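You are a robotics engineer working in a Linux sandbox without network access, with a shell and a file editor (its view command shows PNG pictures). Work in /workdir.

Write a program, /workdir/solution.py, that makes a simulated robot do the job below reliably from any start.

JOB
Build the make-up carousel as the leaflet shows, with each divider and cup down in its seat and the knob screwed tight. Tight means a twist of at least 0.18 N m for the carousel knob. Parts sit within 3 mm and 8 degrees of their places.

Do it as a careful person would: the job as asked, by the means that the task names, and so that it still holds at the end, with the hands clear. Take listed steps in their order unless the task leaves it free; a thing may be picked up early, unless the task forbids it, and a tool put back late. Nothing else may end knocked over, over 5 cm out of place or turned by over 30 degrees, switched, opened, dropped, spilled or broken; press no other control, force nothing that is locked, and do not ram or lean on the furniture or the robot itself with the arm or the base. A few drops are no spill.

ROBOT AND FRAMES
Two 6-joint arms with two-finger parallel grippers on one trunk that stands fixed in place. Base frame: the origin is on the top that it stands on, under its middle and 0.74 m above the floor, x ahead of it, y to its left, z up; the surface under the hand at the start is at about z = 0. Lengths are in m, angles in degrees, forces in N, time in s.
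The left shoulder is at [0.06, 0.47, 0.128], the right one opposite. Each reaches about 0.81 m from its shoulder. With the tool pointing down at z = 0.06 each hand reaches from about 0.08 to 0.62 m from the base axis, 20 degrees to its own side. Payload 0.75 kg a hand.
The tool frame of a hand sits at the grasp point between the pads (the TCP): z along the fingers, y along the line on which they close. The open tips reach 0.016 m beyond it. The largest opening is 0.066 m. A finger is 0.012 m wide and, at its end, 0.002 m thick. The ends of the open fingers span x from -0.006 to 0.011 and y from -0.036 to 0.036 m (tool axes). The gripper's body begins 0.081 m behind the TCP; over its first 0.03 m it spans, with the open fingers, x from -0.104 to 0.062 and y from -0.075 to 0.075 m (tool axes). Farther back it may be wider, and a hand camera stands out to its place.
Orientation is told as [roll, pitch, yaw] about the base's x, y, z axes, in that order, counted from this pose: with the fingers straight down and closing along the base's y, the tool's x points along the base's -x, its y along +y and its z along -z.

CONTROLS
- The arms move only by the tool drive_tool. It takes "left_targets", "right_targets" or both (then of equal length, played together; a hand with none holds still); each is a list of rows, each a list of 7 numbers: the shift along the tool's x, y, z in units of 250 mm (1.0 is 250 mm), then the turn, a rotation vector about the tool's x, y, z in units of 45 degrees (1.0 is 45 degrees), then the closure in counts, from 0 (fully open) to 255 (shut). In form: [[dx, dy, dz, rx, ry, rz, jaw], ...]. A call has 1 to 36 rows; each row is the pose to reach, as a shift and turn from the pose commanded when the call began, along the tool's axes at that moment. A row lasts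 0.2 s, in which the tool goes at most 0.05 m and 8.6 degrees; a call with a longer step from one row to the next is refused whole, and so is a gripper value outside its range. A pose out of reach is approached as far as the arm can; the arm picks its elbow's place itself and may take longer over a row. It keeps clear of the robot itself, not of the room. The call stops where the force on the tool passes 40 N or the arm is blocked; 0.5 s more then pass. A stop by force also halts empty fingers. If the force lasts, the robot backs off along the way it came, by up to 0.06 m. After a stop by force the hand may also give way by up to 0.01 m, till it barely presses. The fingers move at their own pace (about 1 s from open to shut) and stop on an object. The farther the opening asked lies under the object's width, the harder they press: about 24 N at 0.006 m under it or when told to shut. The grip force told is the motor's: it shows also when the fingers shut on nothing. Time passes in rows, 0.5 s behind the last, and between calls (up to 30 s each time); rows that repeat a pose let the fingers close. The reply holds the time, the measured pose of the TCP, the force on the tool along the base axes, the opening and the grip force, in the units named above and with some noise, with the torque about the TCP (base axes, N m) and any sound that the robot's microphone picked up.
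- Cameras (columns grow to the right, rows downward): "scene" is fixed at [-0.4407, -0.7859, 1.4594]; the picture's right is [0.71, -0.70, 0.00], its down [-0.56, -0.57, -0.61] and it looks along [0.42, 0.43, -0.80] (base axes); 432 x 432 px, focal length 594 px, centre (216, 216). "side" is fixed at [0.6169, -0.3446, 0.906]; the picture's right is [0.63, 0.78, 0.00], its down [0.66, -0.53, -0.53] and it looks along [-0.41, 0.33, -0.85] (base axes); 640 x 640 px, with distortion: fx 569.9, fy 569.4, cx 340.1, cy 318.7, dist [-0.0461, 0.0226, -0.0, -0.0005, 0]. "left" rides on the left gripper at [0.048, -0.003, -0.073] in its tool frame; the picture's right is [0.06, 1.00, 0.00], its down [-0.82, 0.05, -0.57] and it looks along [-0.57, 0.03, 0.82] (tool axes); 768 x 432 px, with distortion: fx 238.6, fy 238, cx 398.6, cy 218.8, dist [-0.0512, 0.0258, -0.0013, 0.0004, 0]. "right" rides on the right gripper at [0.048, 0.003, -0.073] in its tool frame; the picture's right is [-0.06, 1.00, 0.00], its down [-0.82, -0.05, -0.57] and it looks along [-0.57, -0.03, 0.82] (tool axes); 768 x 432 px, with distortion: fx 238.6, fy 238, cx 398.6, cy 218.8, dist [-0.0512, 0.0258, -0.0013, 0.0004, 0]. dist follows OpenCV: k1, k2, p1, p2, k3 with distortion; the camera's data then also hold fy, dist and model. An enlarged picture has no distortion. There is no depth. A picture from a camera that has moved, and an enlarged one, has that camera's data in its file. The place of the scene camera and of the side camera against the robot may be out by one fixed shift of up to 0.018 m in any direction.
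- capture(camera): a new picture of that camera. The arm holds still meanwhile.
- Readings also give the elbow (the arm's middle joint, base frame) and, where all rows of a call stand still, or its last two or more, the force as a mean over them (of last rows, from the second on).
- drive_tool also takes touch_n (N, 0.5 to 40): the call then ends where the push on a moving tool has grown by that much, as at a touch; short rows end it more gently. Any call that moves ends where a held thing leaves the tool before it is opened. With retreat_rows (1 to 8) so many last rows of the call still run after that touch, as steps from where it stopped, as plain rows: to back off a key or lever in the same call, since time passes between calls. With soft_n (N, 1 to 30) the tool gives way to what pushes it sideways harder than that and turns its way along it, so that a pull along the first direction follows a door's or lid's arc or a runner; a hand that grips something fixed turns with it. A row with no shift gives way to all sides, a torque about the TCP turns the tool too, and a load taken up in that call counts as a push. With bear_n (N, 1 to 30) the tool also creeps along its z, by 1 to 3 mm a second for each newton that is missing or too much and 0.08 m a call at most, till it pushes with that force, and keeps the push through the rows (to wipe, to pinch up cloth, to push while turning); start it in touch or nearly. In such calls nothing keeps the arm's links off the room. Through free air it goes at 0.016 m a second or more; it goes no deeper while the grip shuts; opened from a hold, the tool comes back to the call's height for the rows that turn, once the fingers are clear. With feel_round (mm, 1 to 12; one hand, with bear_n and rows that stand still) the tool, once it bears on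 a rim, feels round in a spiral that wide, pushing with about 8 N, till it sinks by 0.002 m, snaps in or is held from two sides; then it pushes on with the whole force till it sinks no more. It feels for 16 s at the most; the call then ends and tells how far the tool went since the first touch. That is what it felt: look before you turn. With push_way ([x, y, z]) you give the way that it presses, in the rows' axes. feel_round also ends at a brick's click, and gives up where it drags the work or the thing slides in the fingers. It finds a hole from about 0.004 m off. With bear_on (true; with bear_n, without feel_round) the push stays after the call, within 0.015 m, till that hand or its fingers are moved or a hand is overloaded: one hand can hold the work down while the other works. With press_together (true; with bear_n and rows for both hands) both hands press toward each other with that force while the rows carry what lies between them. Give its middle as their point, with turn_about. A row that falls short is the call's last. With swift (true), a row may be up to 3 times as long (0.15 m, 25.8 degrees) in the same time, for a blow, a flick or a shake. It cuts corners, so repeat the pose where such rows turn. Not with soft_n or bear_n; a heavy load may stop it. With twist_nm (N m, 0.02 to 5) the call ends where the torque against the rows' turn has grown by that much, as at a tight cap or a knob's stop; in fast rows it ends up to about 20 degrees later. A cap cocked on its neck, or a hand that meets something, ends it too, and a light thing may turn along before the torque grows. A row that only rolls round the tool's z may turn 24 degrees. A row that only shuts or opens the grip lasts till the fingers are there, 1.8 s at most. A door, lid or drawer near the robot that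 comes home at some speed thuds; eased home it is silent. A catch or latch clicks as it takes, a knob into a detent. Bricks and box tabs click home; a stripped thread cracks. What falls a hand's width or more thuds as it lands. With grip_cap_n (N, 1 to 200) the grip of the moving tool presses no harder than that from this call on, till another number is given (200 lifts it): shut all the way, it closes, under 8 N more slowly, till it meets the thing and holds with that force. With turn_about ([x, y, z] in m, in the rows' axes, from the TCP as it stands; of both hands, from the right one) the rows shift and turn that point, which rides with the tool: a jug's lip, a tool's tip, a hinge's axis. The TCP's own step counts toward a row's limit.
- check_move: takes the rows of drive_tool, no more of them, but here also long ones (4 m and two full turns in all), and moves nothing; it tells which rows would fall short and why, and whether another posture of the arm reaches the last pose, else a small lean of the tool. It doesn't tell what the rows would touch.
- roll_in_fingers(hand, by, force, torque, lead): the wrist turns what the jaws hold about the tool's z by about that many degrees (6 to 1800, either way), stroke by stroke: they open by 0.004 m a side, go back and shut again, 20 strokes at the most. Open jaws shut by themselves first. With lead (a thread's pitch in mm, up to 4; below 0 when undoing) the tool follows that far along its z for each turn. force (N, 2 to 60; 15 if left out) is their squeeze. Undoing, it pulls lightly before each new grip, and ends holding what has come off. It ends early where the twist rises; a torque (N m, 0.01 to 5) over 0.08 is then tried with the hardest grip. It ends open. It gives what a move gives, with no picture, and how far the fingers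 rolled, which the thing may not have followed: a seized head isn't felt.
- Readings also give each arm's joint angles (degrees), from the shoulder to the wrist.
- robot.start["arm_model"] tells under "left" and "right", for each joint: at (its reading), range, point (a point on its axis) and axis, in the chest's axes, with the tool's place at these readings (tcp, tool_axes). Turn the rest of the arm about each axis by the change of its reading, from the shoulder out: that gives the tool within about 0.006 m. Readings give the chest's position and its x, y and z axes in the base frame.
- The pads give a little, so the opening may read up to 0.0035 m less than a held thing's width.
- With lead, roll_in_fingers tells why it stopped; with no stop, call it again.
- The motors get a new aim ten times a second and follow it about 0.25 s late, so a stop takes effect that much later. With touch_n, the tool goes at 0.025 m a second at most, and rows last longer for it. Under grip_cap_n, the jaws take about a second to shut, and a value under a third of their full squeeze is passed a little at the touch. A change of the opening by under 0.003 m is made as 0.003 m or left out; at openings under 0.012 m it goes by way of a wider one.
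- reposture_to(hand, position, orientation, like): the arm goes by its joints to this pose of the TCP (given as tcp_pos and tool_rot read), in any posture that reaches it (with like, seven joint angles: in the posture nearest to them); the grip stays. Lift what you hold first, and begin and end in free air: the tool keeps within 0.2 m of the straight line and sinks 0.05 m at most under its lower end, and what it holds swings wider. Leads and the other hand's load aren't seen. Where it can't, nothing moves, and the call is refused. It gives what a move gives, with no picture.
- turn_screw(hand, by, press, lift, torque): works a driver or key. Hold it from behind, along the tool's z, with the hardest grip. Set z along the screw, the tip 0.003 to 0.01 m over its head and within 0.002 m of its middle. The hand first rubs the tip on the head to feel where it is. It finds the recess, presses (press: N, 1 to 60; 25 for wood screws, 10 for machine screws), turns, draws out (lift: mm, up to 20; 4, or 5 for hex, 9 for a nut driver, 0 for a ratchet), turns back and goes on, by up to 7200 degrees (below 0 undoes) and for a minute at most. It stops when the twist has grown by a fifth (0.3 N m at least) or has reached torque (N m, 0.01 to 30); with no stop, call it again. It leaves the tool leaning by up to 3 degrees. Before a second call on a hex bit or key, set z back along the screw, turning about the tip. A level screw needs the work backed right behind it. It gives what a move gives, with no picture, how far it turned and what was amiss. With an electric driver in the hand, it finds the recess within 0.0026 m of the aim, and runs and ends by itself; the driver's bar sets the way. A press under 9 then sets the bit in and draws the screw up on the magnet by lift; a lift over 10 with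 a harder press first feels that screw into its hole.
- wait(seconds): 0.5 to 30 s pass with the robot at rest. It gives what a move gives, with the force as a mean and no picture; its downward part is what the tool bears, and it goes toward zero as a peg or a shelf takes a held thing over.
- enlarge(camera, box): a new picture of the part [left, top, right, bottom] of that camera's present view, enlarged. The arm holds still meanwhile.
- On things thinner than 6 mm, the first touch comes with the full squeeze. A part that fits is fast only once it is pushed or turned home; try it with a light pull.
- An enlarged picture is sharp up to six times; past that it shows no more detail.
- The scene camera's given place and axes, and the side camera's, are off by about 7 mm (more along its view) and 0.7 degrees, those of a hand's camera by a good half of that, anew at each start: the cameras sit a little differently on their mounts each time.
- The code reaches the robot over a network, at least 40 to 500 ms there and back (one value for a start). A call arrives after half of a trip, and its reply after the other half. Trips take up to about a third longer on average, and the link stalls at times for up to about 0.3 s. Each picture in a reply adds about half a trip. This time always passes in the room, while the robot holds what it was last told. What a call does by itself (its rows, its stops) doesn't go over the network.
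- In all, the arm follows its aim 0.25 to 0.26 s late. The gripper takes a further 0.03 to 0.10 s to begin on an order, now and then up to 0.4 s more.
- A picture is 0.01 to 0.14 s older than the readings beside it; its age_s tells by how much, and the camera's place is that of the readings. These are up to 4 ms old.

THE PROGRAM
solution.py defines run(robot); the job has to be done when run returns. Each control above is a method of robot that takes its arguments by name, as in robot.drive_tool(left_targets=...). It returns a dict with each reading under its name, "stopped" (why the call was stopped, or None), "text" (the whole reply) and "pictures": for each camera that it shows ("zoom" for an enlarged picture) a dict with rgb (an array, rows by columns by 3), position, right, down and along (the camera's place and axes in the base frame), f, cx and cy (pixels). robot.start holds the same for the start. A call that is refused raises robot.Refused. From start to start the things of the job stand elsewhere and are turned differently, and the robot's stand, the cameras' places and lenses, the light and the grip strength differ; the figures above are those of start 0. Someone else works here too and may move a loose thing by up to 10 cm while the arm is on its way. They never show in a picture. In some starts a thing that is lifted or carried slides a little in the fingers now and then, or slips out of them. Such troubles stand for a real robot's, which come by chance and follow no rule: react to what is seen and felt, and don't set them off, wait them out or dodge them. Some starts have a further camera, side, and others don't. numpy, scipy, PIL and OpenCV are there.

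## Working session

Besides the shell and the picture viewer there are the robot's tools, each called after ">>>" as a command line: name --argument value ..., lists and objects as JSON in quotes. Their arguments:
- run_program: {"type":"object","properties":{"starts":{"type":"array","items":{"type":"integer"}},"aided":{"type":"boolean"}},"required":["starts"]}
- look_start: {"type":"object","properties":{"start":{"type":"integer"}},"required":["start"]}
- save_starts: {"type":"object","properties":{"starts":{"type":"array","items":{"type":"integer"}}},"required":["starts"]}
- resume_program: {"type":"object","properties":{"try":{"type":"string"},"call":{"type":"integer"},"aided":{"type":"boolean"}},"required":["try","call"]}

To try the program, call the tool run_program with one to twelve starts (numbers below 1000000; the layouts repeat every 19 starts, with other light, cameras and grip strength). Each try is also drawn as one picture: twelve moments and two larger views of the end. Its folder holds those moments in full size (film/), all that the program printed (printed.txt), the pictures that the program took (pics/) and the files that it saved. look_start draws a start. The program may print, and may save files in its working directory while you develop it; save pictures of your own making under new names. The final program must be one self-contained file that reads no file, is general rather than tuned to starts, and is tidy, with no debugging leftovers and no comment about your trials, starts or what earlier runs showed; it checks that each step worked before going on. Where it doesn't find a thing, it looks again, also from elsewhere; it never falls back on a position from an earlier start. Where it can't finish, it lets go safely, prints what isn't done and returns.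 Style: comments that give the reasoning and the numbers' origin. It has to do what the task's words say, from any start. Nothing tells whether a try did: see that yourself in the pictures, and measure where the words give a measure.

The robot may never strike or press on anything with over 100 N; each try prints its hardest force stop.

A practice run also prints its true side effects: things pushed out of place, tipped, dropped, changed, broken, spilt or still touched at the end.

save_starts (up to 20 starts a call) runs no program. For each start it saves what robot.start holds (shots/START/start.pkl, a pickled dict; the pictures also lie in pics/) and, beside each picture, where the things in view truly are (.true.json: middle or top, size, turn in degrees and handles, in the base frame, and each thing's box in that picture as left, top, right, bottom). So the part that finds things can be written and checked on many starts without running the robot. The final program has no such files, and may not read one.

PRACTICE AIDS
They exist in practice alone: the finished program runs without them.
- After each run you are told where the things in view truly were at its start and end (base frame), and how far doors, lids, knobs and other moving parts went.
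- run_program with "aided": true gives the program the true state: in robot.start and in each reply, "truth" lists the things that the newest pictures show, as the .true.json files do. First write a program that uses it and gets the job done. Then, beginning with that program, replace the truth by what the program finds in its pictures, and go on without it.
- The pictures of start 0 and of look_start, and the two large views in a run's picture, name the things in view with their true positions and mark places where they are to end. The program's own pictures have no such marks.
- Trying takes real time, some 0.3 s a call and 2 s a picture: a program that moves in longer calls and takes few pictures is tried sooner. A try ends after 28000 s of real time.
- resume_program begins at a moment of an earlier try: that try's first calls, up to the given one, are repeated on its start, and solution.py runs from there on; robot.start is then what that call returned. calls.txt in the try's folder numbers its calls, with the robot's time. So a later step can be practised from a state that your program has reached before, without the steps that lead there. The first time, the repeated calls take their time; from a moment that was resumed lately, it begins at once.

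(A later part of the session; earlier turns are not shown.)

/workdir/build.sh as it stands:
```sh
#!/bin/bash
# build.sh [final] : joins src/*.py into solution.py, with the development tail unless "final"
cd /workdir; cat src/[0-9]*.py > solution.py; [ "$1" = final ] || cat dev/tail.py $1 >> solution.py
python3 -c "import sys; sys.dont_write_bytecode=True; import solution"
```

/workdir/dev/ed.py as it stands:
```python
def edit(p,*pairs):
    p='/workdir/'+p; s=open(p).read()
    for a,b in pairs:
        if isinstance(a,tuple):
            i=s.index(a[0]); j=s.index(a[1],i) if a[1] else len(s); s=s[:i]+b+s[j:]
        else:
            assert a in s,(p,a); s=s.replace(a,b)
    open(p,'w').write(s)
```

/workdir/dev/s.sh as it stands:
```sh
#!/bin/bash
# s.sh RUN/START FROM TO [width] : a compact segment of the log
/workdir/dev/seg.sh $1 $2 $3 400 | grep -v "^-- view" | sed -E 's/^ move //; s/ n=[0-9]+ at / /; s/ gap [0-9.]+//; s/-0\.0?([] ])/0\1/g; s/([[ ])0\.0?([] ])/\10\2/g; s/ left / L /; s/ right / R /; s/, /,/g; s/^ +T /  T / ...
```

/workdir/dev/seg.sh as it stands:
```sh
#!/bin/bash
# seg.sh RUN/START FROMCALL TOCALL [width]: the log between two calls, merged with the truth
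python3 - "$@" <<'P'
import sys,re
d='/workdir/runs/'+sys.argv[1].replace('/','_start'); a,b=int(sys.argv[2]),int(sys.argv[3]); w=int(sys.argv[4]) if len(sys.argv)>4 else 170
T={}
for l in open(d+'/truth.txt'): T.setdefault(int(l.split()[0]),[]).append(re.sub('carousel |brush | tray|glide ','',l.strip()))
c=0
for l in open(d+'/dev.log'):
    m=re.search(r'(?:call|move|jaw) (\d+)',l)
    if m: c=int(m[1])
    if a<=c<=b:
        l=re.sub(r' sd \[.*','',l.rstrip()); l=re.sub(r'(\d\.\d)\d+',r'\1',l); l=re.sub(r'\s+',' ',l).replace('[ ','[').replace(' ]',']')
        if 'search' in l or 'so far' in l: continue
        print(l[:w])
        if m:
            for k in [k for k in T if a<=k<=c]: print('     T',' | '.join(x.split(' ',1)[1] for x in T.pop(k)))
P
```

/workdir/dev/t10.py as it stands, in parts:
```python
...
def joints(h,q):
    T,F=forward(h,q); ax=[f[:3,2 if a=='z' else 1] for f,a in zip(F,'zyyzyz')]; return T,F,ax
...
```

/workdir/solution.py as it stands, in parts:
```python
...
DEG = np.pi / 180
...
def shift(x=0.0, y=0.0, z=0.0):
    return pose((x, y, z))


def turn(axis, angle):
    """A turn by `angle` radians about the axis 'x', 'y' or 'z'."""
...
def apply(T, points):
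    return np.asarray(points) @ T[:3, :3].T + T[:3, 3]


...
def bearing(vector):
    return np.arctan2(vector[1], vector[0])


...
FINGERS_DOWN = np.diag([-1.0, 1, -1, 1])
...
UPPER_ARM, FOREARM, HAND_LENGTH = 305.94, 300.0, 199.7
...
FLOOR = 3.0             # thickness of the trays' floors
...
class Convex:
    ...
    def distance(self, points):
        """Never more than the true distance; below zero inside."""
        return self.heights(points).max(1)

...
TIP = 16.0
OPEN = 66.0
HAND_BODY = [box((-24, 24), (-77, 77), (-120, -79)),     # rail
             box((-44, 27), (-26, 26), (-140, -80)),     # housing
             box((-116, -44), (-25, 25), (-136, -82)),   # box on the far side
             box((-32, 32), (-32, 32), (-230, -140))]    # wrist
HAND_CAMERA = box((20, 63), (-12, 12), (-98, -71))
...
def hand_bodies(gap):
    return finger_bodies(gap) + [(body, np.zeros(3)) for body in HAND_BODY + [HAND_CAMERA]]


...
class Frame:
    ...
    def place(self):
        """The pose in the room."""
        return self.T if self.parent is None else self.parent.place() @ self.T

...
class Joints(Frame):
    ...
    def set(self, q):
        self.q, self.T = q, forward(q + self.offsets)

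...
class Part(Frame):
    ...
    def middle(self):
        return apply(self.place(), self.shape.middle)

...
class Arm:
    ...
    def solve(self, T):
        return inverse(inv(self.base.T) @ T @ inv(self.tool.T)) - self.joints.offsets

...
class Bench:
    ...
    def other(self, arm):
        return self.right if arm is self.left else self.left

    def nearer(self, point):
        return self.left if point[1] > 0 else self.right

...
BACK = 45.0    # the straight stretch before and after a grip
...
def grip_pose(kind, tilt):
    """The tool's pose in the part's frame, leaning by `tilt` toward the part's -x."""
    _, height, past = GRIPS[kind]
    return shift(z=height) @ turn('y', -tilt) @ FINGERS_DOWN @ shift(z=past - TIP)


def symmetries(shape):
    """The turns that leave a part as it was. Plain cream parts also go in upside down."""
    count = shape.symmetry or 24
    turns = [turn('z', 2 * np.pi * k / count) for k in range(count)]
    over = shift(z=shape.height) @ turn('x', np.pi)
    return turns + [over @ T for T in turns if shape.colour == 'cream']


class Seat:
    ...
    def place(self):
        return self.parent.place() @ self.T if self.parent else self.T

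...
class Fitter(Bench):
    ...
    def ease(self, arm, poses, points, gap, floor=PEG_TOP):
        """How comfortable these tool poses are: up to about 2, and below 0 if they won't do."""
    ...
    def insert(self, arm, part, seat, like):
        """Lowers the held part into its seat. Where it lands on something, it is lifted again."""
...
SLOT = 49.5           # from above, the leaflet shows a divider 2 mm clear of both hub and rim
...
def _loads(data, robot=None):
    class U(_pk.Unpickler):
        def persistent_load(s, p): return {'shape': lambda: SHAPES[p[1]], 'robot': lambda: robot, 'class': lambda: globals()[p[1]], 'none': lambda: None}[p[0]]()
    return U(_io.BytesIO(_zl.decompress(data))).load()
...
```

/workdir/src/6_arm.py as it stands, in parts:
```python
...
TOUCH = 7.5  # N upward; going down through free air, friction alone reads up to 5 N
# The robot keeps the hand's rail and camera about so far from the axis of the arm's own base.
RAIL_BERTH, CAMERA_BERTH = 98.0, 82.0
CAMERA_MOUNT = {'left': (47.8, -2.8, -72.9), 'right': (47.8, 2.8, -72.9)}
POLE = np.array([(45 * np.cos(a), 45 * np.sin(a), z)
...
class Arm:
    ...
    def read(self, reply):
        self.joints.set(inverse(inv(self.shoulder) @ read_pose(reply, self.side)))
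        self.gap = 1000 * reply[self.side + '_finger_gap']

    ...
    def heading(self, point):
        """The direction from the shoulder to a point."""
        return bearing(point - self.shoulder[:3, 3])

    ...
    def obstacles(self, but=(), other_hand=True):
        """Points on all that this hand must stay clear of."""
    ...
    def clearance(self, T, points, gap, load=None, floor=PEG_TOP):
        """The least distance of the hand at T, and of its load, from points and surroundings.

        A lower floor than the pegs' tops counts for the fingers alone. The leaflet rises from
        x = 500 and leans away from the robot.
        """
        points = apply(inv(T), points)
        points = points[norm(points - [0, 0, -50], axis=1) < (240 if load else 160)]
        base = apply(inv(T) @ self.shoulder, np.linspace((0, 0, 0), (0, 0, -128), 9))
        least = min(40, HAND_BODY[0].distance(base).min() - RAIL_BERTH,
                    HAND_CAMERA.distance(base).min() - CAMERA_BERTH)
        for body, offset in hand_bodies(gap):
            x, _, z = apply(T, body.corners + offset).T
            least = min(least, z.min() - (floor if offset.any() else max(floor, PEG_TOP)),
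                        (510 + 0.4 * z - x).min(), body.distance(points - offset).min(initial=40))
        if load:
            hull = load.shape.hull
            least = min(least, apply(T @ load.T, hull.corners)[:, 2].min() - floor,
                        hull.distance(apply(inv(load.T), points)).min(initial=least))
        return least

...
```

```bash
cd /workdir; cat > /tmp/e3.py <<'E'
import sys; sys.path.insert(0,'dev')
from ed import edit
edit('src/6_arm.py',
("""# The robot keeps the hand's rail and camera about so far from the axis of the arm's own base.
RAIL_BERTH, CAMERA_BERTH = 98.0, 82.0
""","""# By check_move, the robot keeps the hand's rail and camera about so far from the axis of the
# arm's own base, and the forearm's axis so far from the middle of the trunk.
RAIL_BERTH, CAMERA_BERTH, TRUNK_BERTH = 98.0, 82.0, 50.0
"""),
("""        least = min(40, HAND_BODY[0].distance(base).min() - RAIL_BERTH,
                    HAND_CAMERA.distance(base).min() - CAMERA_BERTH)
""","""        links = np.linspace(self.shoulder[:2, 3], apply(T, [0, 0, -HAND_LENGTH])[:2], 30)
        least = min(40, HAND_BODY[0].distance(base).min() - RAIL_BERTH,
                    HAND_CAMERA.distance(base).min() - CAMERA_BERTH,
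                    norm(links, axis=1).min() - TRUNK_BERTH)
"""))
E
python3 /tmp/e3.py; ./build.sh; cat dev/off.py; cat > dev/steady_map.py <<'E'
import sys; sys.path.insert(0,'/workdir'); sys.dont_write_bytecode=True
import solution as S, numpy as np
from solution import *
calls,job=S._loads(open('/workdir/runs/041_start62/s/m1367.pkl','rb').read())
self=job
for arm in job.scene.arms: arm.joints.offsets*=0; arm.base.T=arm.shoulder.copy(); arm.joints.set(arm.q)
T0=job.turntable.T.copy()
for xy in (322,80),(335,76),(376,-27),(307,-32),(226,46),(258,36),(230,-30),(330,5),(380,60),(280,120),(200,0):
    job.foot.T[:2,3]=xy; row=[]
    far=job.other(job.nearer(job.foot.middle()))
    for a in range(-45,45,6):
        job.turntable.T=T0; T=job.turntable.place()
        now=(far.heading(T[:3,3])-bearing(T[:,0]))%(90*DEG)-45*DEG
        job.turntable.T=T0@turn('z',now-a*DEG)
        sweep = [apply(self.knob.place() @ like @ grip_pose('knob', 0), body.corners + offset)
                 for like in symmetries(self.knob.shape) for body, offset in hand_bodies(OPEN)]
        holds = [T @ shift(-SLOT - 20, 0, FLOOR + 29) @ turn('y', -tilt * DEG) @ FINGERS_DOWN
                 @ shift(z=-TIP)
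                 for T in symmetries(self.turntable.shape) for tilt in range(40, 80, 10)]
        points = np.vstack([far.obstacles(other_hand=False)] + sweep)
        e=[self.ease(far,[T,T@shift(z=-BACK)],points,24) for T in self.turntable.place()@holds]
        row.append(max(e))
    print(xy,far.side[0],' '.join('%4.1f'%x for x in row))
print(' '*11,' '.join('%4d'%x for x in range(-45,45,6)))
E
python3 dev/steady_map.py
```

```text
# offline access to the views of a run:  bench, view = load('012/5', 21)
import sys,json,cv2,numpy as np
sys.dont_write_bytecode=True; sys.path.insert(0,'/workdir'); import solution as S
from solution import *
S._log=lambda *a:None; S._flush=lambda:None
def load(run,n):
    import re
    d=f'/workdir/runs/{run.replace("/","_start")}'
    calls,bench=S._loads(open(f'{d}/s/{n:03d}.pkl','rb').read())
    side=re.search(rf'-- view {n} (\w+)',open(d+'/dev.log').read())[1]
    import glob; f=sorted(glob.glob(d+'/pics/*_zoom.png'),key=lambda f:int(f.split('/')[-1].split('_')[0]))[n-1-open(d+'/dev.log').read().count('-- view ')]
    pic=json.load(open(f[:-3]+'json')); pic['rgb']=cv2.imread(f)[:,:,::-1].copy()
    return bench,View(getattr(bench,side),pic)
(322, 80) r -1.0 -1.0 -1.0  1.3  1.5  1.5  1.5  1.4  1.4  1.4  1.4  1.3  1.2 -1.0 -1.0
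(335, 76) r -1.0 -1.0 -1.0  1.3  1.4  1.5  1.5  1.5  1.4  1.4  1.4  1.4  1.2 -1.0 -1.0
(376, -27) l -1.0 -1.0 -1.0  1.4  1.6  1.5  1.5  1.5  1.5  1.5  1.4  1.5  1.2  0.4 -1.0
(307, -32) l -1.0 -1.0 -1.0  1.0  1.3  1.4  1.4  1.4  1.5  1.5  1.5  1.5  1.5  1.5 -1.0
(226, 46) r -1.0  1.0  1.5  1.5  1.5  1.5  1.5  1.4  1.4  1.4  1.3  1.3  0.8  0.3 -1.0
(258, 36) r -1.0  0.9  1.5  1.5  1.5  1.5  1.5  1.4  1.4  1.4  1.3  1.3  0.8  0.3 -1.0
(230, -30) l -1.0 -1.0  0.4  0.9  1.3  1.4  1.4  1.4  1.5  1.5  1.5  1.5  1.6  1.5  1.5
(330, 5) r -1.0 -1.0  1.3  1.3  1.5  1.5  1.5  1.5  1.4  1.4  1.3  1.3  1.4  1.4  0.8
(380, 60) r -1.0 -1.0 -1.0  1.3  1.4  1.4  1.5  1.5  1.5  1.5  1.5  1.4  1.3 -1.0 -1.0
(280, 120) r -1.0 -1.0 -1.0  1.3  1.4  1.5  1.5  1.5  1.4  1.4  1.4  1.3  1.2 -1.0 -1.0
(200, 0) l  1.4  0.8  0.5  1.0  1.3  1.4  1.4  1.4  1.5  1.5  1.5  1.5  1.5  1.6  1.6
             -45  -39  -33  -27  -21  -15   -9   -3    3    9   15   21   27   33   39
```

```bash
cd /workdir; cat > /tmp/t.py <<'E'
import sys; sys.path.insert(0,'/workdir'); sys.dont_write_bytecode=True
import solution as S, numpy as np
from solution import *
calls,job=S._loads(open('/workdir/runs/041_start62/s/m1367.pkl','rb').read())
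self=job; far=job.right; T=job.turntable.place()
print(((far.heading(T[:3,3])-bearing(T[:,0]))%(90*DEG)-45*DEG)/DEG)
sweep = [apply(self.knob.place() @ like @ grip_pose('knob', 0), body.corners + offset)
         for like in symmetries(self.knob.shape) for body, offset in hand_bodies(OPEN)]
holds = [T @ shift(-SLOT - 20, 0, FLOOR + 29) @ turn('y', -tilt * DEG) @ FINGERS_DOWN
         @ shift(z=-TIP)
         for T in symmetries(self.turntable.shape) for tilt in range(40, 80, 10)]
points = np.vstack([far.obstacles(other_hand=False)] + sweep)
for T in self.turntable.place()@holds: print(T[:3,3].round(), round(self.ease(far,[T,T@shift(z=-BACK)],points,24),2), (far.solve(T)/DEG).round(),(far.solve(T@shift(z=-BACK))/DEG).round())
E
python3 /tmp/t.py; dev/s.sh 041/66 97 200 200 | grep -v "^ match\|^[0-9]* [LR] " | head -60
```

```text
22.95384415562073
[313.  -5.  69.] -1 [ 55.  34.  90.  43.  26. -66.] [ 53.  26.  93.  41.  30. -64.]
[313.  -7.  67.] 0.94 [  53.   33.   97.   77.   23. -100.] [ 50.  26. 102.  72.  26. -97.]
[313.  -9.  64.] 1.3 [  51.   35.  102.  106.   30. -130.] [  47.   28.  108.  102.   32. -128.]
[313. -10.  62.] 0.79 [  50.   38.  105.  123.   42. -148.] [  45.   32.  113.  119.   44. -147.]
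[397.  70.  70.] -1 [  50.   82.    0.   34.  116. -115.] [  48.   80.    0.   34.  119. -115.]
[399.  70.  68.] -1 [  48.   85.    0.   43.  120. -113.] [  46.   83.    0.   43.  123. -113.]
[401.  70.  65.] -1 [  47.   87.    0.   52.  123. -110.] [  45.   86.    0.   53.  126. -110.]
[402.  70.  63.] -1 [  46.   90.    0.   62.  126. -106.] [  44.   89.    0.   62.  128. -106.]
[322. 154.  70.] -1 [ 71.  84.   0. -17. 131. 158.] [ 72.  81.   0. -17. 134. 158.]
[322. 156.  68.] -1 [ 72.  86.   0. -22. 139. 155.] [ 73.  84.   0. -22. 141. 155.]
[322. 158.  65.] -1 [ 72.  88.   0. -28. 146. 151.] [ 73.  86.   0. -28. 147. 151.]
[323. 159.  63.] -1 [ 73.  90.   0. -38. 152. 143.] [ 73.  89.   0. -38. 153. 143.]
[238.  79.  69.] -1 [ 86.  61.  40. -43.  78.  97.] [ 89.  60.  36. -42.  84.  96.]
[236.  79.  67.] -1 [ 89.  63.  42. -53.  79. 104.] [ 92.  62.  39. -52.  84. 102.]
[234.  79.  64.] -1 [ 91.  66.  43. -63.  81. 109.] [ 95.  65.  40. -62.  86. 108.]
[233.  79.  62.] -1 [ 92.  69.  43. -72.  84. 114.] [ 97.  69.  40. -71.  89. 112.]
== set down call 97
  T ring dish [163,104,134] t0 y10
  T ring dish [128,140,40] t1 y0
  T ring dish [127,142,34] t0 y0
  T ring dish [127,142,32] t0 y0
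  T ring dish [126,141,30] t0 y0
  T ring dish [127,140,29] t0 y0
  T ring dish [129,137,28] t1 y0
  T ring dish [128,137,26] t1 y0
  T ring dish [128,138,24] t1 y0
  T ring dish [126,139,22] t0 y0
  T ring dish [128,138,19] t0 y0
  T ring dish [127,139,17] t0 y0
  T ring dish [127,139,16] t0 y0
  T ring dish [127,139,14] t0 y0
  T ring dish [127,140,11] t0 y0
  T ring dish [127,140,10] t0 y0
  T ring dish [128,140,8] t0 y0
  T ring dish [128,138,8] t1 y0
 jaw 118 L 34 -> 33.5 grip 0
  T ring dish [124,138,8] t0 y0
== mount ring call 120
== fetch ring L [261. 141. 10.] t0 q [-59. 27. 99. 1. 54. 32.]
 jaw 121 L 54 -> 53.9 grip 0
 jaw 138 L 0 -> 39.7 grip 32.4
  T ring [256,142,11] t0 y-107
  T ring [255,145,53] t0 y-107
== insert ring in hand [-0.3 0 -1.6 0 0 0]
  T ring [321,28,78] t1 y-73
  T ring [320,28,76] t0 y-73
 CHECK miss [-1.4 -1.7 55.8 -0.2 0.3 -0.1]
!! TROUBLE the carousel has been moved
  T ring [320,29,75] t0 y-73
  T ring [321,29,192] t0 y-73
  T ring [294,338,248] t11 y-45
  T ring [294,339,247] t11 y-45
  T ring [293,339,247] t11 y-45
 SURPRISE foot
== mount ring call 151
== insert ring in hand [-0.4 0 -1.5 0 0 0]
  T ring [272,44,75] t0 y-73
  T ring [272,45,74] t1 y-73
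  T ring [272,45,73] t1 y-73
 CHECK miss [-1.1 -0.9 53.1 0.4 -0.2 0]
  T ring [274,46,71] t0 y-73
  T ring [273,46,67] t0 y-73
  T ring [274,47,62] t0 y-73
  T ring [274,46,62] t0 y-73
 CHECK miss [0.6 0.1 41.4 0.1 0 0.0]
  T ring [274,47,60] t0 y-73
  T ring [273,45,61] t0 y-73
  T ring [274,44,60] t1 y-73
  T ring [274,45,60] t0 y-73
  T ring [273,45,59] t0 y-73
  T ring [274,46,59] t0 y-73
  T ring [274,46,57] t0 y-73
  T ring [272,46,57] t0 y-73
  T ring [272,46,55] t0 y-73
  T ring [272,46,55] t1 y-73
  T ring [273,47,52] t1 y-73
```

```bash
cd /workdir; for r in 030_start41 030_start40; do grep divider runs/$r/truth.txt | tail -4; done; grep "dish" runs/041_start1001/truth.txt | tail -2; grep "ring \[" runs/041_start1002/truth.txt | tail -2;  grep "knob" runs/041_start1000/truth.txt | tail -2; for s in 1000 1001 1003; do grep "INJECT\|== fetch" runs/041_start$s/dev.log | grep -A1 INJECT; done; python3 dev/moved.py 041 2>&1 | head -20; cat dev/moved.py
```

```text
719 carousel divider [341, 210, 38] tilt 90 yaw 64.0
720 carousel divider [342, 210, 37] tilt 90 yaw 104.0
721 carousel divider [342, 209, 38] tilt 90 yaw 94.0
722 carousel divider [342, 246, 8] tilt 90 yaw 88.0
2695 carousel divider [322, 155, 35] tilt 5 yaw 2.0
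2696 carousel divider [323, 154, 35] tilt 4 yaw 2.0
2697 carousel divider [322, 155, 38] tilt 4 yaw 2.0
2698 carousel divider [300, 184, 290] tilt 5 yaw 3.0
1190 ring dish [424, -110, 109] tilt 1 yaw -1.0
1191 ring dish [456, -105, 8] tilt 180 yaw 76.0
92 glide ring [350, 212, 105] tilt 1 yaw -30.0
93 glide ring [350, 211, 14] tilt 0 yaw -30.0
1241 carousel knob [498, 30, 14] tilt 76 yaw -61.0
1242 carousel knob [498, 31, 14] tilt 77 yaw -61.0
== INJECT drop cup call 831 [ 260. -129.  119.]
== fetch cup right [ 225. -132.   28.] tilt 20 q [ 64.  14. 115.  -3.  32.   2.]
--
== INJECT drop knob call 1240 [423.  56. 112.]
== INJECT drop sleeve call 238 [ 311. -121.  114.]
== fetch sleeve right [ 303. -205.   23.] tilt 20 q [ 55.  14. 116. -20.  40.  69.]
--
== INJECT drop cup call 899 [ 284. -168.  117.]
== fetch cup right [ 284. -168.   29.] tilt 20 q [ 52.  13. 116.   8.  33.  -6.]
--
== INJECT drop dish call 1190 [ 433. -114.  109.]
== INJECT drop cup tray call 673 [ 386. -138.  110.]
== fetch cup tray right [ 386. -137.   16.] tilt 30 q [ 34.  32.  96.  40.  41. -85.]
--
== INJECT drop cup call 866 [214. -22. 119.]
== fetch cup left [ 229. -121.   29.] tilt 20 q [-74.  54.  49.  -1.  55.   1.]
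--
== INJECT drop dish call 1183 [174. -59. 106.]
== fetch dish left [175. -58.  12.] tilt 10 q [-77.  55.  49.  -3.  74. 106.]
028/30 turntable@149 by 78 z79 t0
028/32 cup@911 by 102 z23 t0
028/34 divider@437 by 290 z57 t0
028/36 sleeve@660 by 195 z72 t1
032/43 cup tray@784 by 33 z16 t0
037/48 cup@992 by 54 z29 t0
037/54 divider@515 by 32 z42 t89
039/59 cup@1015 by 72 z23 t0
040/63 dish@1156 by 98 z8 t0
040/66 cup tray@704 by 79 z16 t0
# jumps of loose things in the truth that no hand made
import sys,re,glob,numpy as np
for d in sorted(glob.glob('/workdir/runs/0[2-9]*_start*')):
    try: T=open(d+'/truth.txt').read().splitlines(); log=open(d+'/dev.log').read()
    except OSError: continue
    if not T: continue
    out=[]
    for m in re.finditer(r'LOSE (\w+(?: tray)?) \[(.*?)\]',log):
        c=int(re.findall(r'(?:call|move) (\d+)',log[:m.start()])[-1]); p=np.array(m[2].split(),float)
        name={'cup':'brush cup','cup tray':'cup tray','turntable':'turntable tray','ring':'glide ring','dish':'ring dish'}.get(m[1],m[1])
        rows=[(int(l.split()[0]),np.array(eval(re.search(r'\[.*\]',l)[0])),re.search(r'tilt (\S+)',l)[1]) for l in T if name+' [' in l]
        before=[r for r in rows if r[0]<=c and np.linalg.norm(r[1]-p)<12]
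        if not before: continue
        old=[r[1] for r in rows if r[0]<=before[0][0]+20 and r[0]<c-15]
        new=[r for r in rows if c-15<=r[0]<=c+40 and r[1][2]<85 and all(np.linalg.norm(r[1]-q)>8 for q in old)]
        if new: out.append(f'{m[1]}@{c} by {np.linalg.norm(new[0][1]-p):.0f} z{new[0][1][2]} t{new[0][2]}')
    if out: print(d[-11:].replace('_start','/'),'; '.join(out[:4]))
```

```bash
cd /workdir && wc -l src/*.py && cat src/9_run.py
```

```text
  107 src/1_geom.py
  287 src/2_shapes.py
  144 src/3_filter.py
  123 src/4_vision.py
  269 src/5_view.py
  337 src/6_arm.py
  198 src/7_job.py
  324 src/8_build.py
  248 src/9_run.py
 2037 total


# ---------------------------------------------------------------------------
# The leaflet's steps
# ---------------------------------------------------------------------------

PITCH = 1.0           # the knob sinks by this much in a turn
THREAD = 6.0          # and by this much from where it first rests on the stud
STROKE = 150 * DEG    # the wrist rolls this far either way
TIGHT = 0.24          # N m: a third over the job's 0.18; the pads begin to slip at about 0.35
SLOT = 49.5           # from above, the leaflet shows a divider 2 mm clear of both hub and rim
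# How far out and up the carousel reaches once parts of a kind are on it; a sleeve means the post.
BULK = {'turntable': (85, 41), 'sleeve': (16, 171), 'divider': (80, 86), 'cup tray': (74, 101),
        'cup': (66, 138)}


class Job(Fitter):
    def __init__(self, robot):
        super().__init__(robot)

        def on_post(z):
            return [Seat(self.turntable, shift(z=z), STUD_TIP - z, POST_END - z)]

        quarters = symmetries(self.turntable.shape)
        self.steps = [
            ('ring', [Seat(self.foot, shift(z=16), 35, 35)]),
            ('turntable', [Seat(self.foot, shift(z=25), 26, 26)]),
            ('sleeve', on_post(30)),
            ('divider', [Seat(self.turntable, T @ shift(SLOT, 0, FLOOR), 27, 11, berth=1.5)
                         for T in quarters]),
            ('cup tray', on_post(64)),
            ('sleeve', on_post(84)),
            ('cup', [Seat(self.tray, T @ shift(SEAT, SEAT, FLOOR), 10, 10) for T in quarters]),
            ('dish', on_post(118)),
            ('knob', [Seat(self.dish, shift(z=16 + THREAD), 6, 6)])]

    def hemmed_in(self):
        """The parts that the growing carousel would leave no good grip on when their turn comes."""
        centre, bulk, found = self.foot.middle() * [1, 1, 0], np.zeros((0, 3)), []

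        def best_ease(part, more):
            return max(self.best_pick(arm, part, grip_pose(part.kind, tilt * DEG),
                                      np.vstack([arm.obstacles(other_hand=False), more]))[0]
                       for arm in self.scene.arms for tilt in range(-20, 71, 10))

        for kind, _ in self.steps:
            radius, top = BULK.get(kind, (0, 0))
            wall = [(radius * np.cos(a), radius * np.sin(a), z)
                    for a in np.arange(0, 360, 6) * DEG for z in range(top, 24, -8)]
            bulk = np.vstack([bulk, np.reshape(wall, (-1, 3)) + centre])
            for part in self.kit[kind] * (kind not in ('ring', 'turntable')):
                if part.is_known() and norm(part.middle() - centre) < 200:
                    if best_ease(part, bulk) < min(0.6, 0.7 * best_ease(part, bulk[:0])):
                        found.append(part)
        return found

    def make_room(self):
        """Moves one more of these parts away. True if there is none."""
        if not any(arm.held for arm in self.scene.arms):
            self.survey('ring')
            parts = self.hemmed_in()[:1]
            if not parts:
                return True
            self.fetch(*self.plan(parts, self.free_spots(parts[0])[:10]))
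        self.set_down(self.left if self.left.held else self.right)
        return False

    def present(self, slots):
        """The post bars the way to the far slots, so a free one is turned toward the dividers."""
        self.survey('divider')
        divider = next(part for part in self.kit['divider'] if part.is_known() and not part.seat)
        for _ in range(3):
            centre = self.turntable.place()[:3, 3]
            toward = self.nearer(divider.middle()).heading(centre)
            angle = min(((toward - bearing(slot.place()[:3, 3] - centre)) % (2 * np.pi) - np.pi
                         for slot in slots), key=abs)
            if abs(angle) < 52 * DEG:
                return
            angle = np.clip(angle + np.sign(angle) * 45 * DEG, -90 * DEG, 90 * DEG)
            self.spin(self.turntable, angle)

    def turn_aslant(self):
        """Turns the dividers to 45 degrees from the arm that is to steady the turntable.

        For one that points within 15 degrees of its shoulder, its wrist would have to be straight.
        """
        T = self.turntable.place()
        toward = self.other(self.nearer(T[:3, 3])).heading(T[:3, 3])
        angle = (toward - bearing(T[:, 0])) % (90 * DEG) - 45 * DEG
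        if abs(angle) > 23 * DEG:
            self.spin(self.dish, angle)

    def steady(self):
        """Pinches a divider's outer end, leaving room for a hand on the knob. Returns the arm."""
        sweep = [apply(self.knob.place() @ like @ grip_pose('knob', 0), body.corners + offset)
                 for like in symmetries(self.knob.shape) for body, offset in hand_bodies(OPEN)]
        holds = [T @ shift(-SLOT - 20, 0, FLOOR + 29) @ turn('y', -tilt * DEG) @ FINGERS_DOWN
                 @ shift(z=-TIP)
                 for T in symmetries(self.turntable.shape) for tilt in range(40, 80, 10)]
        near, gap = self.nearer(self.knob.middle()), GRIPS['turntable'][0] + SPARE
        for arm in self.other(near), near:
            points = np.vstack([arm.obstacles(other_hand=False)] + sweep)
            eases = [self.ease(arm, [T, T @ shift(z=-BACK)], points, gap)
                     for T in self.turntable.place() @ holds]
            if max(eases) > 0:
                self.park(self.other(arm))
                self.approach(arm, self.turntable, holds[np.argmax(eases)])
                self.shut_on(arm, self.kit['divider'][0])
                return arm
        raise Trouble('no divider is within reach to hold the turntable by')

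    def over_knob(self, arm, roll):
        """The posture that grips the knob, as upright as the reach allows."""
        _, height, past = GRIPS['knob']
        head = apply(self.knob.place(), [0, 0, height])
        for tilt in np.arange(0, 20, 0.25) * DEG:
            q = arm.solve(shift(*head) @ arm.attitude(head, 0, tilt) @ shift(z=past - TIP))
            if q[2] > 13 * DEG:
                break
        return np.r_[q[:5], roll]

    def stroke(self, arm, start, angle, step, twist):
        """Grips the knob and turns it, following the thread down. True if the twist stops it."""
        arm.follow([self.over_knob(arm, start)])
        self.turntable.loosen(spread(0.5, 0.1, 0.2, 2))
        self.knob.loosen(spread(0.3, 1, 0.3, 0))
        self.observe(arm, [self.dish, self.knob])
        arm.settle(arm.pose_at(self.over_knob(arm, start)), 0.5)
        self.shut_on(arm, self.knob)
        way = [arm.aim() @ turn('z', a) @ shift(z=PITCH * a / (2 * np.pi))
               for a in np.arange(step, angle, step)]
        stopped = not arm.follow([arm.solve(T) for T in way], twist_nm=twist)
        arm.open_to(GRIPS['knob'][0] + SPARE)
        return stopped

    def fasten(self):
        """Runs the knob down in long strokes, then tightens it in slow ones, which stop exactly.

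        Meanwhile the other hand holds a divider, or the turntable would turn with the knob.
        """
        holder = self.steady()
        pinch, bias = inv(self.turntable.place()) @ holder.tool.place(), holder.bias
        arm = self.other(holder)
        points = arm.obstacles(other_hand=False)
        picks = [self.best_pick(arm, self.knob, grip_pose('knob', tilt * DEG), points)
                 for tilt in (5, 20)]
        hold = max(picks, key=lambda pick: pick[0])[1]
        self.approach(arm, self.knob, hold, [self.dish])
        arm.follow([self.over_knob(arm, 0)])
        for _ in range(14):
            if (self.stroke(arm, -STROKE, 2 * STROKE, 4.3 * DEG, 0.1)
                    and self.knob.seat.miss(self.knob)[0][2] < 1.8 - THREAD):
                break
        else:
            raise Trouble('the knob does not run down its thread')
        if not any(self.stroke(arm, 0, 32 * DEG, DEG, twist) for twist in (TIGHT, TIGHT, 0.2)):
            raise Trouble('the knob does not get tight')
        arm.go(self.knob.place() @ hold)
        # The strokes drag the pinched divider along its slot, so it is slid back.
        self.turntable.loosen(spread(1, 0.1, 0.2, 2))
        if all(self.observe(holder, [self.turntable])):
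            holder.settle(self.turntable.place() @ pinch, 0.7)
            holder.relax(bias)
        self.let_go()
        return True

    def let_go(self):
        """Opens the empty hands and draws them back along their fingers."""
        for arm in sorted(self.scene.arms, key=lambda arm: -arm.tool.place()[2, 3]):
            if arm.held is None and arm.tool.place()[2, 3] < 220:
                arm.open_to(min(OPEN, max(arm.gap + SPARE * (arm.jaw == 255), 16)))
                arm.go(arm.aim() @ shift(z=-BACK))

    def get_clear(self):
        """Gets both hands out of the work after trouble, and notes where it arose."""
        for arm in self.scene.arms:
            arm.failures.append(arm.aim())
            if arm.held and not arm.grips(arm.held):
                arm.held.lose()
                arm.held = None
        self.let_go()
        for arm in self.scene.arms:
            if arm.held:
                self.park(self.other(arm))
                rise = POST_TOP + 15 - arm.held.place()[2, 3]
                arm.go(arm.pose_at(arm.raised(arm.wanted, arm.aim()[2, 3] + rise)))

    def persist(self, step, *arguments):
        """Tries a step till it returns True."""
        trouble = None
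        for _ in range(10):
            try:
                if trouble:
                    self.get_clear()
                    if self.foot.is_known():
                        self.find_carousel()
                trouble = None
                if step(*arguments):
                    self.left.failures, self.right.failures = [], []
                    return
            except Trouble as error:
                trouble = error
        raise trouble or Trouble('no grip will do')

    def fill(self, kind, seats):
        free = [seat for seat in seats if seat.part is None]
        if not (self.left.held or self.right.held):
            if kind == 'divider':
                self.present(free)
            elif kind == 'knob':
                self.turn_aslant()
        self.mount(kind, free)
        return any(seat.part for seat in free)

    def learn(self, arm, part):
        self.park(self.other(arm))
        self.calibrate(arm, part)
        return True

    def build(self):
        self.persist(self.learn, self.left, self.turntable)
        self.persist(self.learn, self.right, self.tray)
        self.persist(self.make_room)
        for kind, seats in self.steps:
            for _ in seats:
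                self.persist(self.fill, kind, seats)
        self.persist(self.fasten)

    def withdraw(self):
        """Puts down what is still held, and takes both hands away from the work."""
        for arm in self.scene.arms:
            with contextlib.suppress(Trouble):
                if arm.held:
                    self.set_down(arm)
                self.park(arm)


def run(robot):
    job = Job(robot)
    try:
        job.build()
    except Trouble as trouble:
        with contextlib.suppress(Trouble):
            job.get_clear()
        missing = [kind for kind, seats in job.steps for seat in seats if seat.part is None]
        print(f'Stopped because {trouble}. Not in place: {", ".join(missing) or "nothing"}. '
              'The knob is not tight.')
    job.withdraw()
```

```bash
cd /workdir && cat src/6_arm.py
```

```text
# ---------------------------------------------------------------------------
# Moving an arm
# ---------------------------------------------------------------------------

# Within the joints' ranges, and away from a straight elbow or wrist, where control is poor.
JOINT_LOW = np.array([-170, -85, 20, -130, 14, -165]) * DEG
JOINT_HIGH = np.array([170, 78, 156, 130, 122, 165]) * DEG
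JOINT_END = np.array([173, 80, 162, 173, 124, 173]) * DEG  # just short of the ranges' ends
ROW_SHIFT, ROW_TURN = 22.0, 4.5 * DEG  # under half a row's limit, leaving room for the lead
PEG_TOP = BOARD + 10                   # the pegs and rails on the boards
OVER_SMALL_PARTS = BOARD + 64
# How far each joint stays behind its aim for friction, measured in slow moves to and fro.
FRICTION = np.array([0.1, 0.5, 0.25, 0.1, 0.15, 0.1]) * DEG
SHOULDER_STEP = np.array([0, 0.2, 0, 0, 0, 0]) * DEG
TOUCH = 7.5  # N upward; going down through free air, friction alone reads up to 5 N
# By check_move, the robot keeps the hand's rail and camera about so far from the axis of the
# arm's own base, and the forearm's axis so far from the middle of the trunk.
RAIL_BERTH, CAMERA_BERTH, TRUNK_BERTH = 98.0, 82.0, 50.0
CAMERA_MOUNT = {'left': (47.8, -2.8, -72.9), 'right': (47.8, 2.8, -72.9)}
POLE = np.array([(45 * np.cos(a), 45 * np.sin(a), z)
                 for a in np.arange(-4, 5) * 22 * DEG for z in range(0, 420, 15)])


class Trouble(Exception):
    """A step went wrong in a way that calls for a fresh look and another go."""


def read_pose(reply, side):
    rotation = Rotation.from_euler('xyz', reply[side + '_tool_rot'], degrees=True).as_matrix()
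    return pose(1000 * np.array(reply[side + '_tcp_pos']), rotation) @ FINGERS_DOWN


def distance_between(A, B):
    """The shift and the turn from one pose to another, as two magnitudes."""
    v = to_vector(inv(A) @ B)
    return norm(v[:3]), norm(v[3:])


def margin(q):
    """How far the joints are from the nearest of their limits."""
    return min((q - JOINT_LOW).min(), (JOINT_HIGH - q).min())


class Arm:
    """One arm. Its joint angles q are those that the motors read; tool poses are the true ones."""

    def __init__(self, scene, robot, side):
        self.scene, self.robot, self.side = scene, robot, side
        self.shoulder = pose(SHOULDER[side])
        self.command = read_pose(robot.start, side)
        self.lens = robot.start['pictures'][side]
        self.mount = pose(CAMERA_MOUNT[side], (inv(self.command) @ camera_pose(self.lens))[:3, :3])
        self.skews = []  # how far the camera's place in each picture was from that by the readings
        # The errors to learn: the base's seat, the joints' zeros and the camera's mount, sized by
        # the robot's description, and a small rest that changes with the posture.
        self.base = Frame(scene, None, self.shoulder, spread(4, 1.5, 0.4, 0.1))
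        self.joints = Joints(scene, self.base, np.array([1.3, 0.6, 0.6, 3.5, 1.2, 4]) * DEG)
        self.tool = Frame(scene, self.joints, IDENTITY, spread(0.25, 0.25, 0.08, 0.08))
        self.camera = Frame(scene, self.tool, self.mount, spread(3.5, 3.5, 0.45, 0.45))
        self.jaw, self.held = 0, None
        self.failures = []  # tool poses at which something went wrong
        self.refusals = 0   # how often the held part has refused to go in
        self.reply = robot.start
        self.read(robot.start)
        self.last_seen = self.q
        self.forget_aim()
        scene.arms.append(self)

    @property
    def q(self):
        return self.joints.q

    def read(self, reply):
        self.joints.set(inverse(inv(self.shoulder) @ read_pose(reply, self.side)))
        self.gap = 1000 * reply[self.side + '_finger_gap']

    def pose_at(self, q):
        return self.base.T @ forward(q + self.joints.offsets) @ self.tool.T

    def solve(self, T):
        return inverse(inv(self.base.T) @ T @ inv(self.tool.T)) - self.joints.offsets

    def heading(self, point):
        """The direction from the shoulder to a point."""
        return bearing(point - self.shoulder[:3, 3])

    def drive(self, aims, **options):
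        """Sends tool poses, as the motors count them, as rows. True if they all ran."""
        for first in range(0, len(aims), 36):
            chunk = aims[first:first + 36]
            rows = [(to_vector(inv(self.command) @ T) / np.repeat([250, 45 * DEG], 3)).tolist()
                    + [self.jaw] for T in chunk]
            try:
                self.reply = self.robot.drive_tool(**{self.side + '_targets': rows}, **options)
            except self.robot.Refused as refusal:
                self.forget_aim()
                raise Trouble(f'a move was refused: {refusal}')
            self.command = chunk[-1]
            for arm in self.scene.arms:
                arm.read(self.reply)
            if self.reply['stopped'] or any('out of reach' in key for key in self.reply):
                self.command = read_pose(self.reply, self.side)
                self.forget_aim()
                return False
        return True

    def forget_aim(self):
        self.wanted, self.lead, self.bias = self.q, np.zeros(6), np.zeros(6)

    def follow(self, path, gain=0.5, **options):
        """Goes through joint positions, leading each joint by its friction and its past error.

        False if it ends early at the twist that the options ask for.
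        """
        if not self.touches():
            self.bias = np.clip(self.bias + gain * (self.wanted - self.q), -2 * DEG, 2 * DEG)
        aims = []
        for q in path:
            far, wide = distance_between(forward(self.wanted), forward(q))
            count = int(max(far / ROW_SHIFT, max(wide, *abs(q - self.wanted)) / ROW_TURN))
            # The lead swings over gradually: a joint that hardly has to move must not be jerked.
            self.lead = np.clip(self.lead + 4 * (q - self.wanted), -FRICTION, FRICTION)
            aims += [self.shoulder @ forward(between + self.lead + self.bias)
                     for between in np.linspace(self.wanted, q, count + 2)[1:]]
            self.wanted = q
        # After a long way the arm needs two more rows to come to rest.
        through = self.drive(aims + aims[-1:] * 2 * (len(aims) > 1), **options)
        if self.held and not self.grips(self.held):
            raise Trouble(f'the {self.held.kind} has slipped out')
        if not through and 'torque' not in str(self.reply['stopped']):
            raise Trouble(f'the {self.side} arm: {self.reply["stopped"] or "out of reach"}')
        return through

    def grips(self, part):
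        return self.gap > 0.4 * GRIPS[part.kind][0]

    def tip(self, T):
        """Where the load's underside, or else the TCP, is with the tool at T."""
        return (T @ self.held.T if self.held else T)[:3, 3]

    def error(self):
        return self.tip(self.tool.place()) - self.tip(self.aim())

    def touches(self):
        return self.reply[self.side + '_force'][2] > TOUCH

    def aim(self):
        """The tool pose that the arm was last sent to."""
        return self.pose_at(self.wanted)

    def line(self, T, start=None, step=15):
        """Joint positions on the straight way to the tool pose T, as far as the joints go."""
        start = self.aim() if start is None else start
        way = to_vector(inv(start) @ T)
        count = 1 + int(max(norm(way[:3]) / step, norm(way[3:]) / (3 * DEG)))
        path = [self.solve(start @ from_vector(way * k / count)) for k in range(count + 1)]
        return list(np.clip(np.unwrap(path, axis=0)[1:], -JOINT_END, JOINT_END))

    def go(self, T):
        self.follow(self.line(T))

    def creep(self, T, step):
        """Goes down to T in short steps, each correcting the last. False at a touch."""
        if (abs(self.solve(T)) > JOINT_END).any():
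            raise Trouble(f'the {self.side} arm does not reach')
        for q in self.line(T, step=step):
            self.follow([q])
            if self.touches() or self.error()[2] > 9:
                return False
        return True

    def settle(self, T, within):
        """Corrects until the readings are within so many mm of T, sideways."""
        for _ in range(6 if within >= 1 else 12):
            self.go(T)
            if norm(self.error()[:2]) < within or self.touches():
                break

    def enter(self, T):
        """Takes the load's tip down through its place at T within some 0.5 mm. False at a touch.

        The joints stick, and then slip by 1 or 2 mm. So it corrects sideways till it happens to be
        in line, and then lowers by the shoulder alone, with the other joints slack and so at rest.
        """
        down = self.tip(self.pose_at(self.solve(T) + SHOULDER_STEP)) - self.tip(T)
        for tries in range(60):
            miss = self.tip(self.tool.place()) - self.tip(T)
            height = miss[2]
            miss -= down * height / down[2]
            if height < -3:
                self.wanted, self.bias = self.q, self.bias + self.wanted - self.q
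                return True
            if height > 0.5 and norm(miss) > 0.6 + 0.02 * tries:
                miss[2] = min(0, height - 2)
                self.follow([self.solve(shift(*-0.7 * miss) @ self.aim())], gain=0)
            else:
                self.lead[SHOULDER_STEP == 0] = 0
                self.follow([self.wanted + SHOULDER_STEP], gain=0)
            if self.touches() or norm(self.error()) > 9:
                break
        return False

    def relax(self, bias):
        """Goes back to the corrections that suited free air, so as to push on nothing."""
        self.forget_aim()
        self.bias = bias
        self.follow([self.q])

    def open_to(self, gap):
        """The fingers' counts run from 0 at the full opening to 255 when shut."""
        self.jaw = float(np.clip(255 * (1 - gap / OPEN), 0, 255))
        self.drive([self.command] * 2)

    def obstacles(self, but=(), other_hand=True):
        """Points on all that this hand must stay clear of."""
        points = [apply(part.place(), part.shape.cloud)
                  for part in self.scene.known(but=[self.held, *but])]
        for other in self.scene.arms:
            if other is not self and other_hand:
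                points += [apply(other.tool.place(), body.cloud + offset)
                           for body, offset in hand_bodies(other.gap)]
        return np.vstack(points + [POLE])

    def clearance(self, T, points, gap, load=None, floor=PEG_TOP):
        """The least distance of the hand at T, and of its load, from points and surroundings.

        A lower floor than the pegs' tops counts for the fingers alone. The leaflet rises from
        x = 500 and leans away from the robot.
        """
        points = apply(inv(T), points)
        points = points[norm(points - [0, 0, -50], axis=1) < (240 if load else 160)]
        base = apply(inv(T) @ self.shoulder, np.linspace((0, 0, 0), (0, 0, -128), 9))
        links = np.linspace(self.shoulder[:2, 3], apply(T, [0, 0, -HAND_LENGTH])[:2], 30)
        least = min(40, HAND_BODY[0].distance(base).min() - RAIL_BERTH,
                    HAND_CAMERA.distance(base).min() - CAMERA_BERTH,
                    norm(links, axis=1).min() - TRUNK_BERTH)
        for body, offset in hand_bodies(gap):
            x, _, z = apply(T, body.corners + offset).T
            least = min(least, z.min() - (floor if offset.any() else max(floor, PEG_TOP)),
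                        (510 + 0.4 * z - x).min(), body.distance(points - offset).min(initial=40))
        if load:
            hull = load.shape.hull
            least = min(least, apply(T @ load.T, hull.corners)[:, 2].min() - floor,
                        hull.distance(apply(inv(load.T), points)).min(initial=least))
        return least

    def raised(self, q, height):
        """The posture q with the tool lifted to `height`, drawn in as far as the reach asks."""
        T = self.pose_at(q)
        T[2, 3] = max(T[2, 3], height)
        inward = self.shoulder[:2, 3] - T[:2, 3]
        while self.solve(T)[2] < min(q[2], 28 * DEG) - 1e-3:
            T[:2, 3] += 3 * inward / norm(inward)
        return np.clip(self.solve(T), -JOINT_END, JOINT_END)

    def travel(self, T):
        """Goes to T: up, across and down, no higher than it takes to pass 15 mm clear of all."""
        points, goal = self.obstacles(), self.solve(T)

        def room(q):
            return self.clearance(self.pose_at(q), points, self.gap, self.held)

        wanted = min(15, room(self.q) - 2, room(goal) - 2)
        lowest, best = min(self.aim()[2, 3], T[2, 3]), (-np.inf, None)
        if norm(self.aim()[:2, 3] - T[:2, 3]) > 40:  # small parts may have been moved unseen
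            lowest = max(lowest, OVER_SMALL_PARTS + (TIP if self.held is None else 60))
        for height in lowest + np.arange(0, 260, 20):
            above_start, above_goal = self.raised(self.wanted, height), self.raised(goal, height)
            count = 2 + int(abs(above_goal - above_start).max() / (2.2 * DEG))
            across = list(np.linspace(above_start, above_goal, count))
            path = (self.line(self.pose_at(above_start)) + across[1:]
                    + self.line(T, self.pose_at(above_goal)))
            # Only near its ends may the way be as narrow as it is there.
            spare = np.inf
            for k, q in enumerate(path):
                spare = min(spare, room(q) - min(15, wanted + 4 * min(k, len(path) - 1 - k)))
                if spare < best[0]:
                    break
            best = max(best, (spare, path), key=lambda option: option[0])
            if spare >= 0:
                break
        if min(best[0] + 15, room(goal)) < -5:  # the bodies are drawn some millimetres too large
            raise Trouble(f'the {self.side} hand has no free way')
        self.follow(best[1])

    def look(self, points=None):
        """A picture, enlarged to what it takes to show these points, or all above the fingers."""
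        box = np.array([[96.0, 0], [700, 340]])
        if points is not None:
            seen = apply(inv(self.camera.place()), points)
            flat = seen[:, :2] / np.maximum(seen[:, 2:], 10)
            flat = flat * (1 + self.lens['dist'][0] * np.minimum((flat**2).sum(1), 1))[:, None]
            pixels = np.clip(flat * self.lens['f'] + [self.lens['cx'], self.lens['cy']],
                             0, [768, 432])
            # The picture comes back as 16 : 9, and sharp up to six times.
            rows = np.clip(max(np.ptp(pixels, axis=0) * [9 / 16, 1]) + 12, 80, 432)
            half = np.array([8 / 9, 0.5]) * rows
            middle = np.clip((pixels.min(0) + pixels.max(0)) / 2, half, [768, 432] - half)
            box = np.array([middle - half, middle + half])
        reply = self.robot.enlarge(camera=self.side, box=box.round().astype(int).ravel().tolist())
        picture = reply['pictures']['zoom']
        # The arm creeps on a little after a reading, so the picture tells the posture better. The
        # places in the pictures are off by a steady millimetre or so against the readings.
        tool = inv(self.shoulder) @ camera_pose(picture) @ inv(self.mount)
        self.skews.append((tool - forward(self.q))[:3, 3])
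        self.arrive(inverse(shift(*-np.mean(self.skews, 0)) @ tool))
        return View(self, picture)

    def arrive(self, q):
        """Sets the posture of a picture. The unmodelled rest fades over some 25 degrees of it."""
        kept = np.exp(-norm(q - self.last_seen) / (25 * DEG))
        self.joints.set(q)
        self.last_seen = q
        self.tool.T = from_vector(kept * to_vector(self.tool.T))
        self.scene.covariance[self.tool.slots] *= kept
        self.scene.covariance[:, self.tool.slots] *= kept
        self.tool.loosen(self.tool.sigma * np.sqrt(1 - kept**2))

    def attitude(self, point, swing, tilt):
        """A tool orientation, swung from the direction to the point and tilted outward."""
        return turn('z', self.heading(point) + swing) @ turn('y', -tilt) @ FINGERS_DOWN

    def viewpoint(self, point, distance, swing=0.0, tilt=15 * DEG, floor=PEG_TOP):
        """A free pose near the given one from which the point shows well clear of the fingers."""
        points = self.obstacles()
        # The part of the picture above the fingertips lies about 12 degrees off the tool's z.
        sight = np.array([-np.sin(12 * DEG), 0, np.cos(12 * DEG)])
        changes = itertools.product((0, 30, 60, 110), (0, 20, -20, 45, -45), (0, 10, -10, 20, 35))
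        for farther, aside, flatter in sorted(changes, key=lambda c: c[0] + abs(c[1]) + abs(c[2])):
            T = self.attitude(point, swing + aside * DEG, tilt + flatter * DEG)
            T[:3, 3] = point - T[:3, :3] @ (sight * (distance + farther) + self.mount[:3, 3])
            if (margin(self.solve(T)) > 0
                    and self.clearance(T, points, self.gap, self.held, floor) > 18):
                return T
        return None
```

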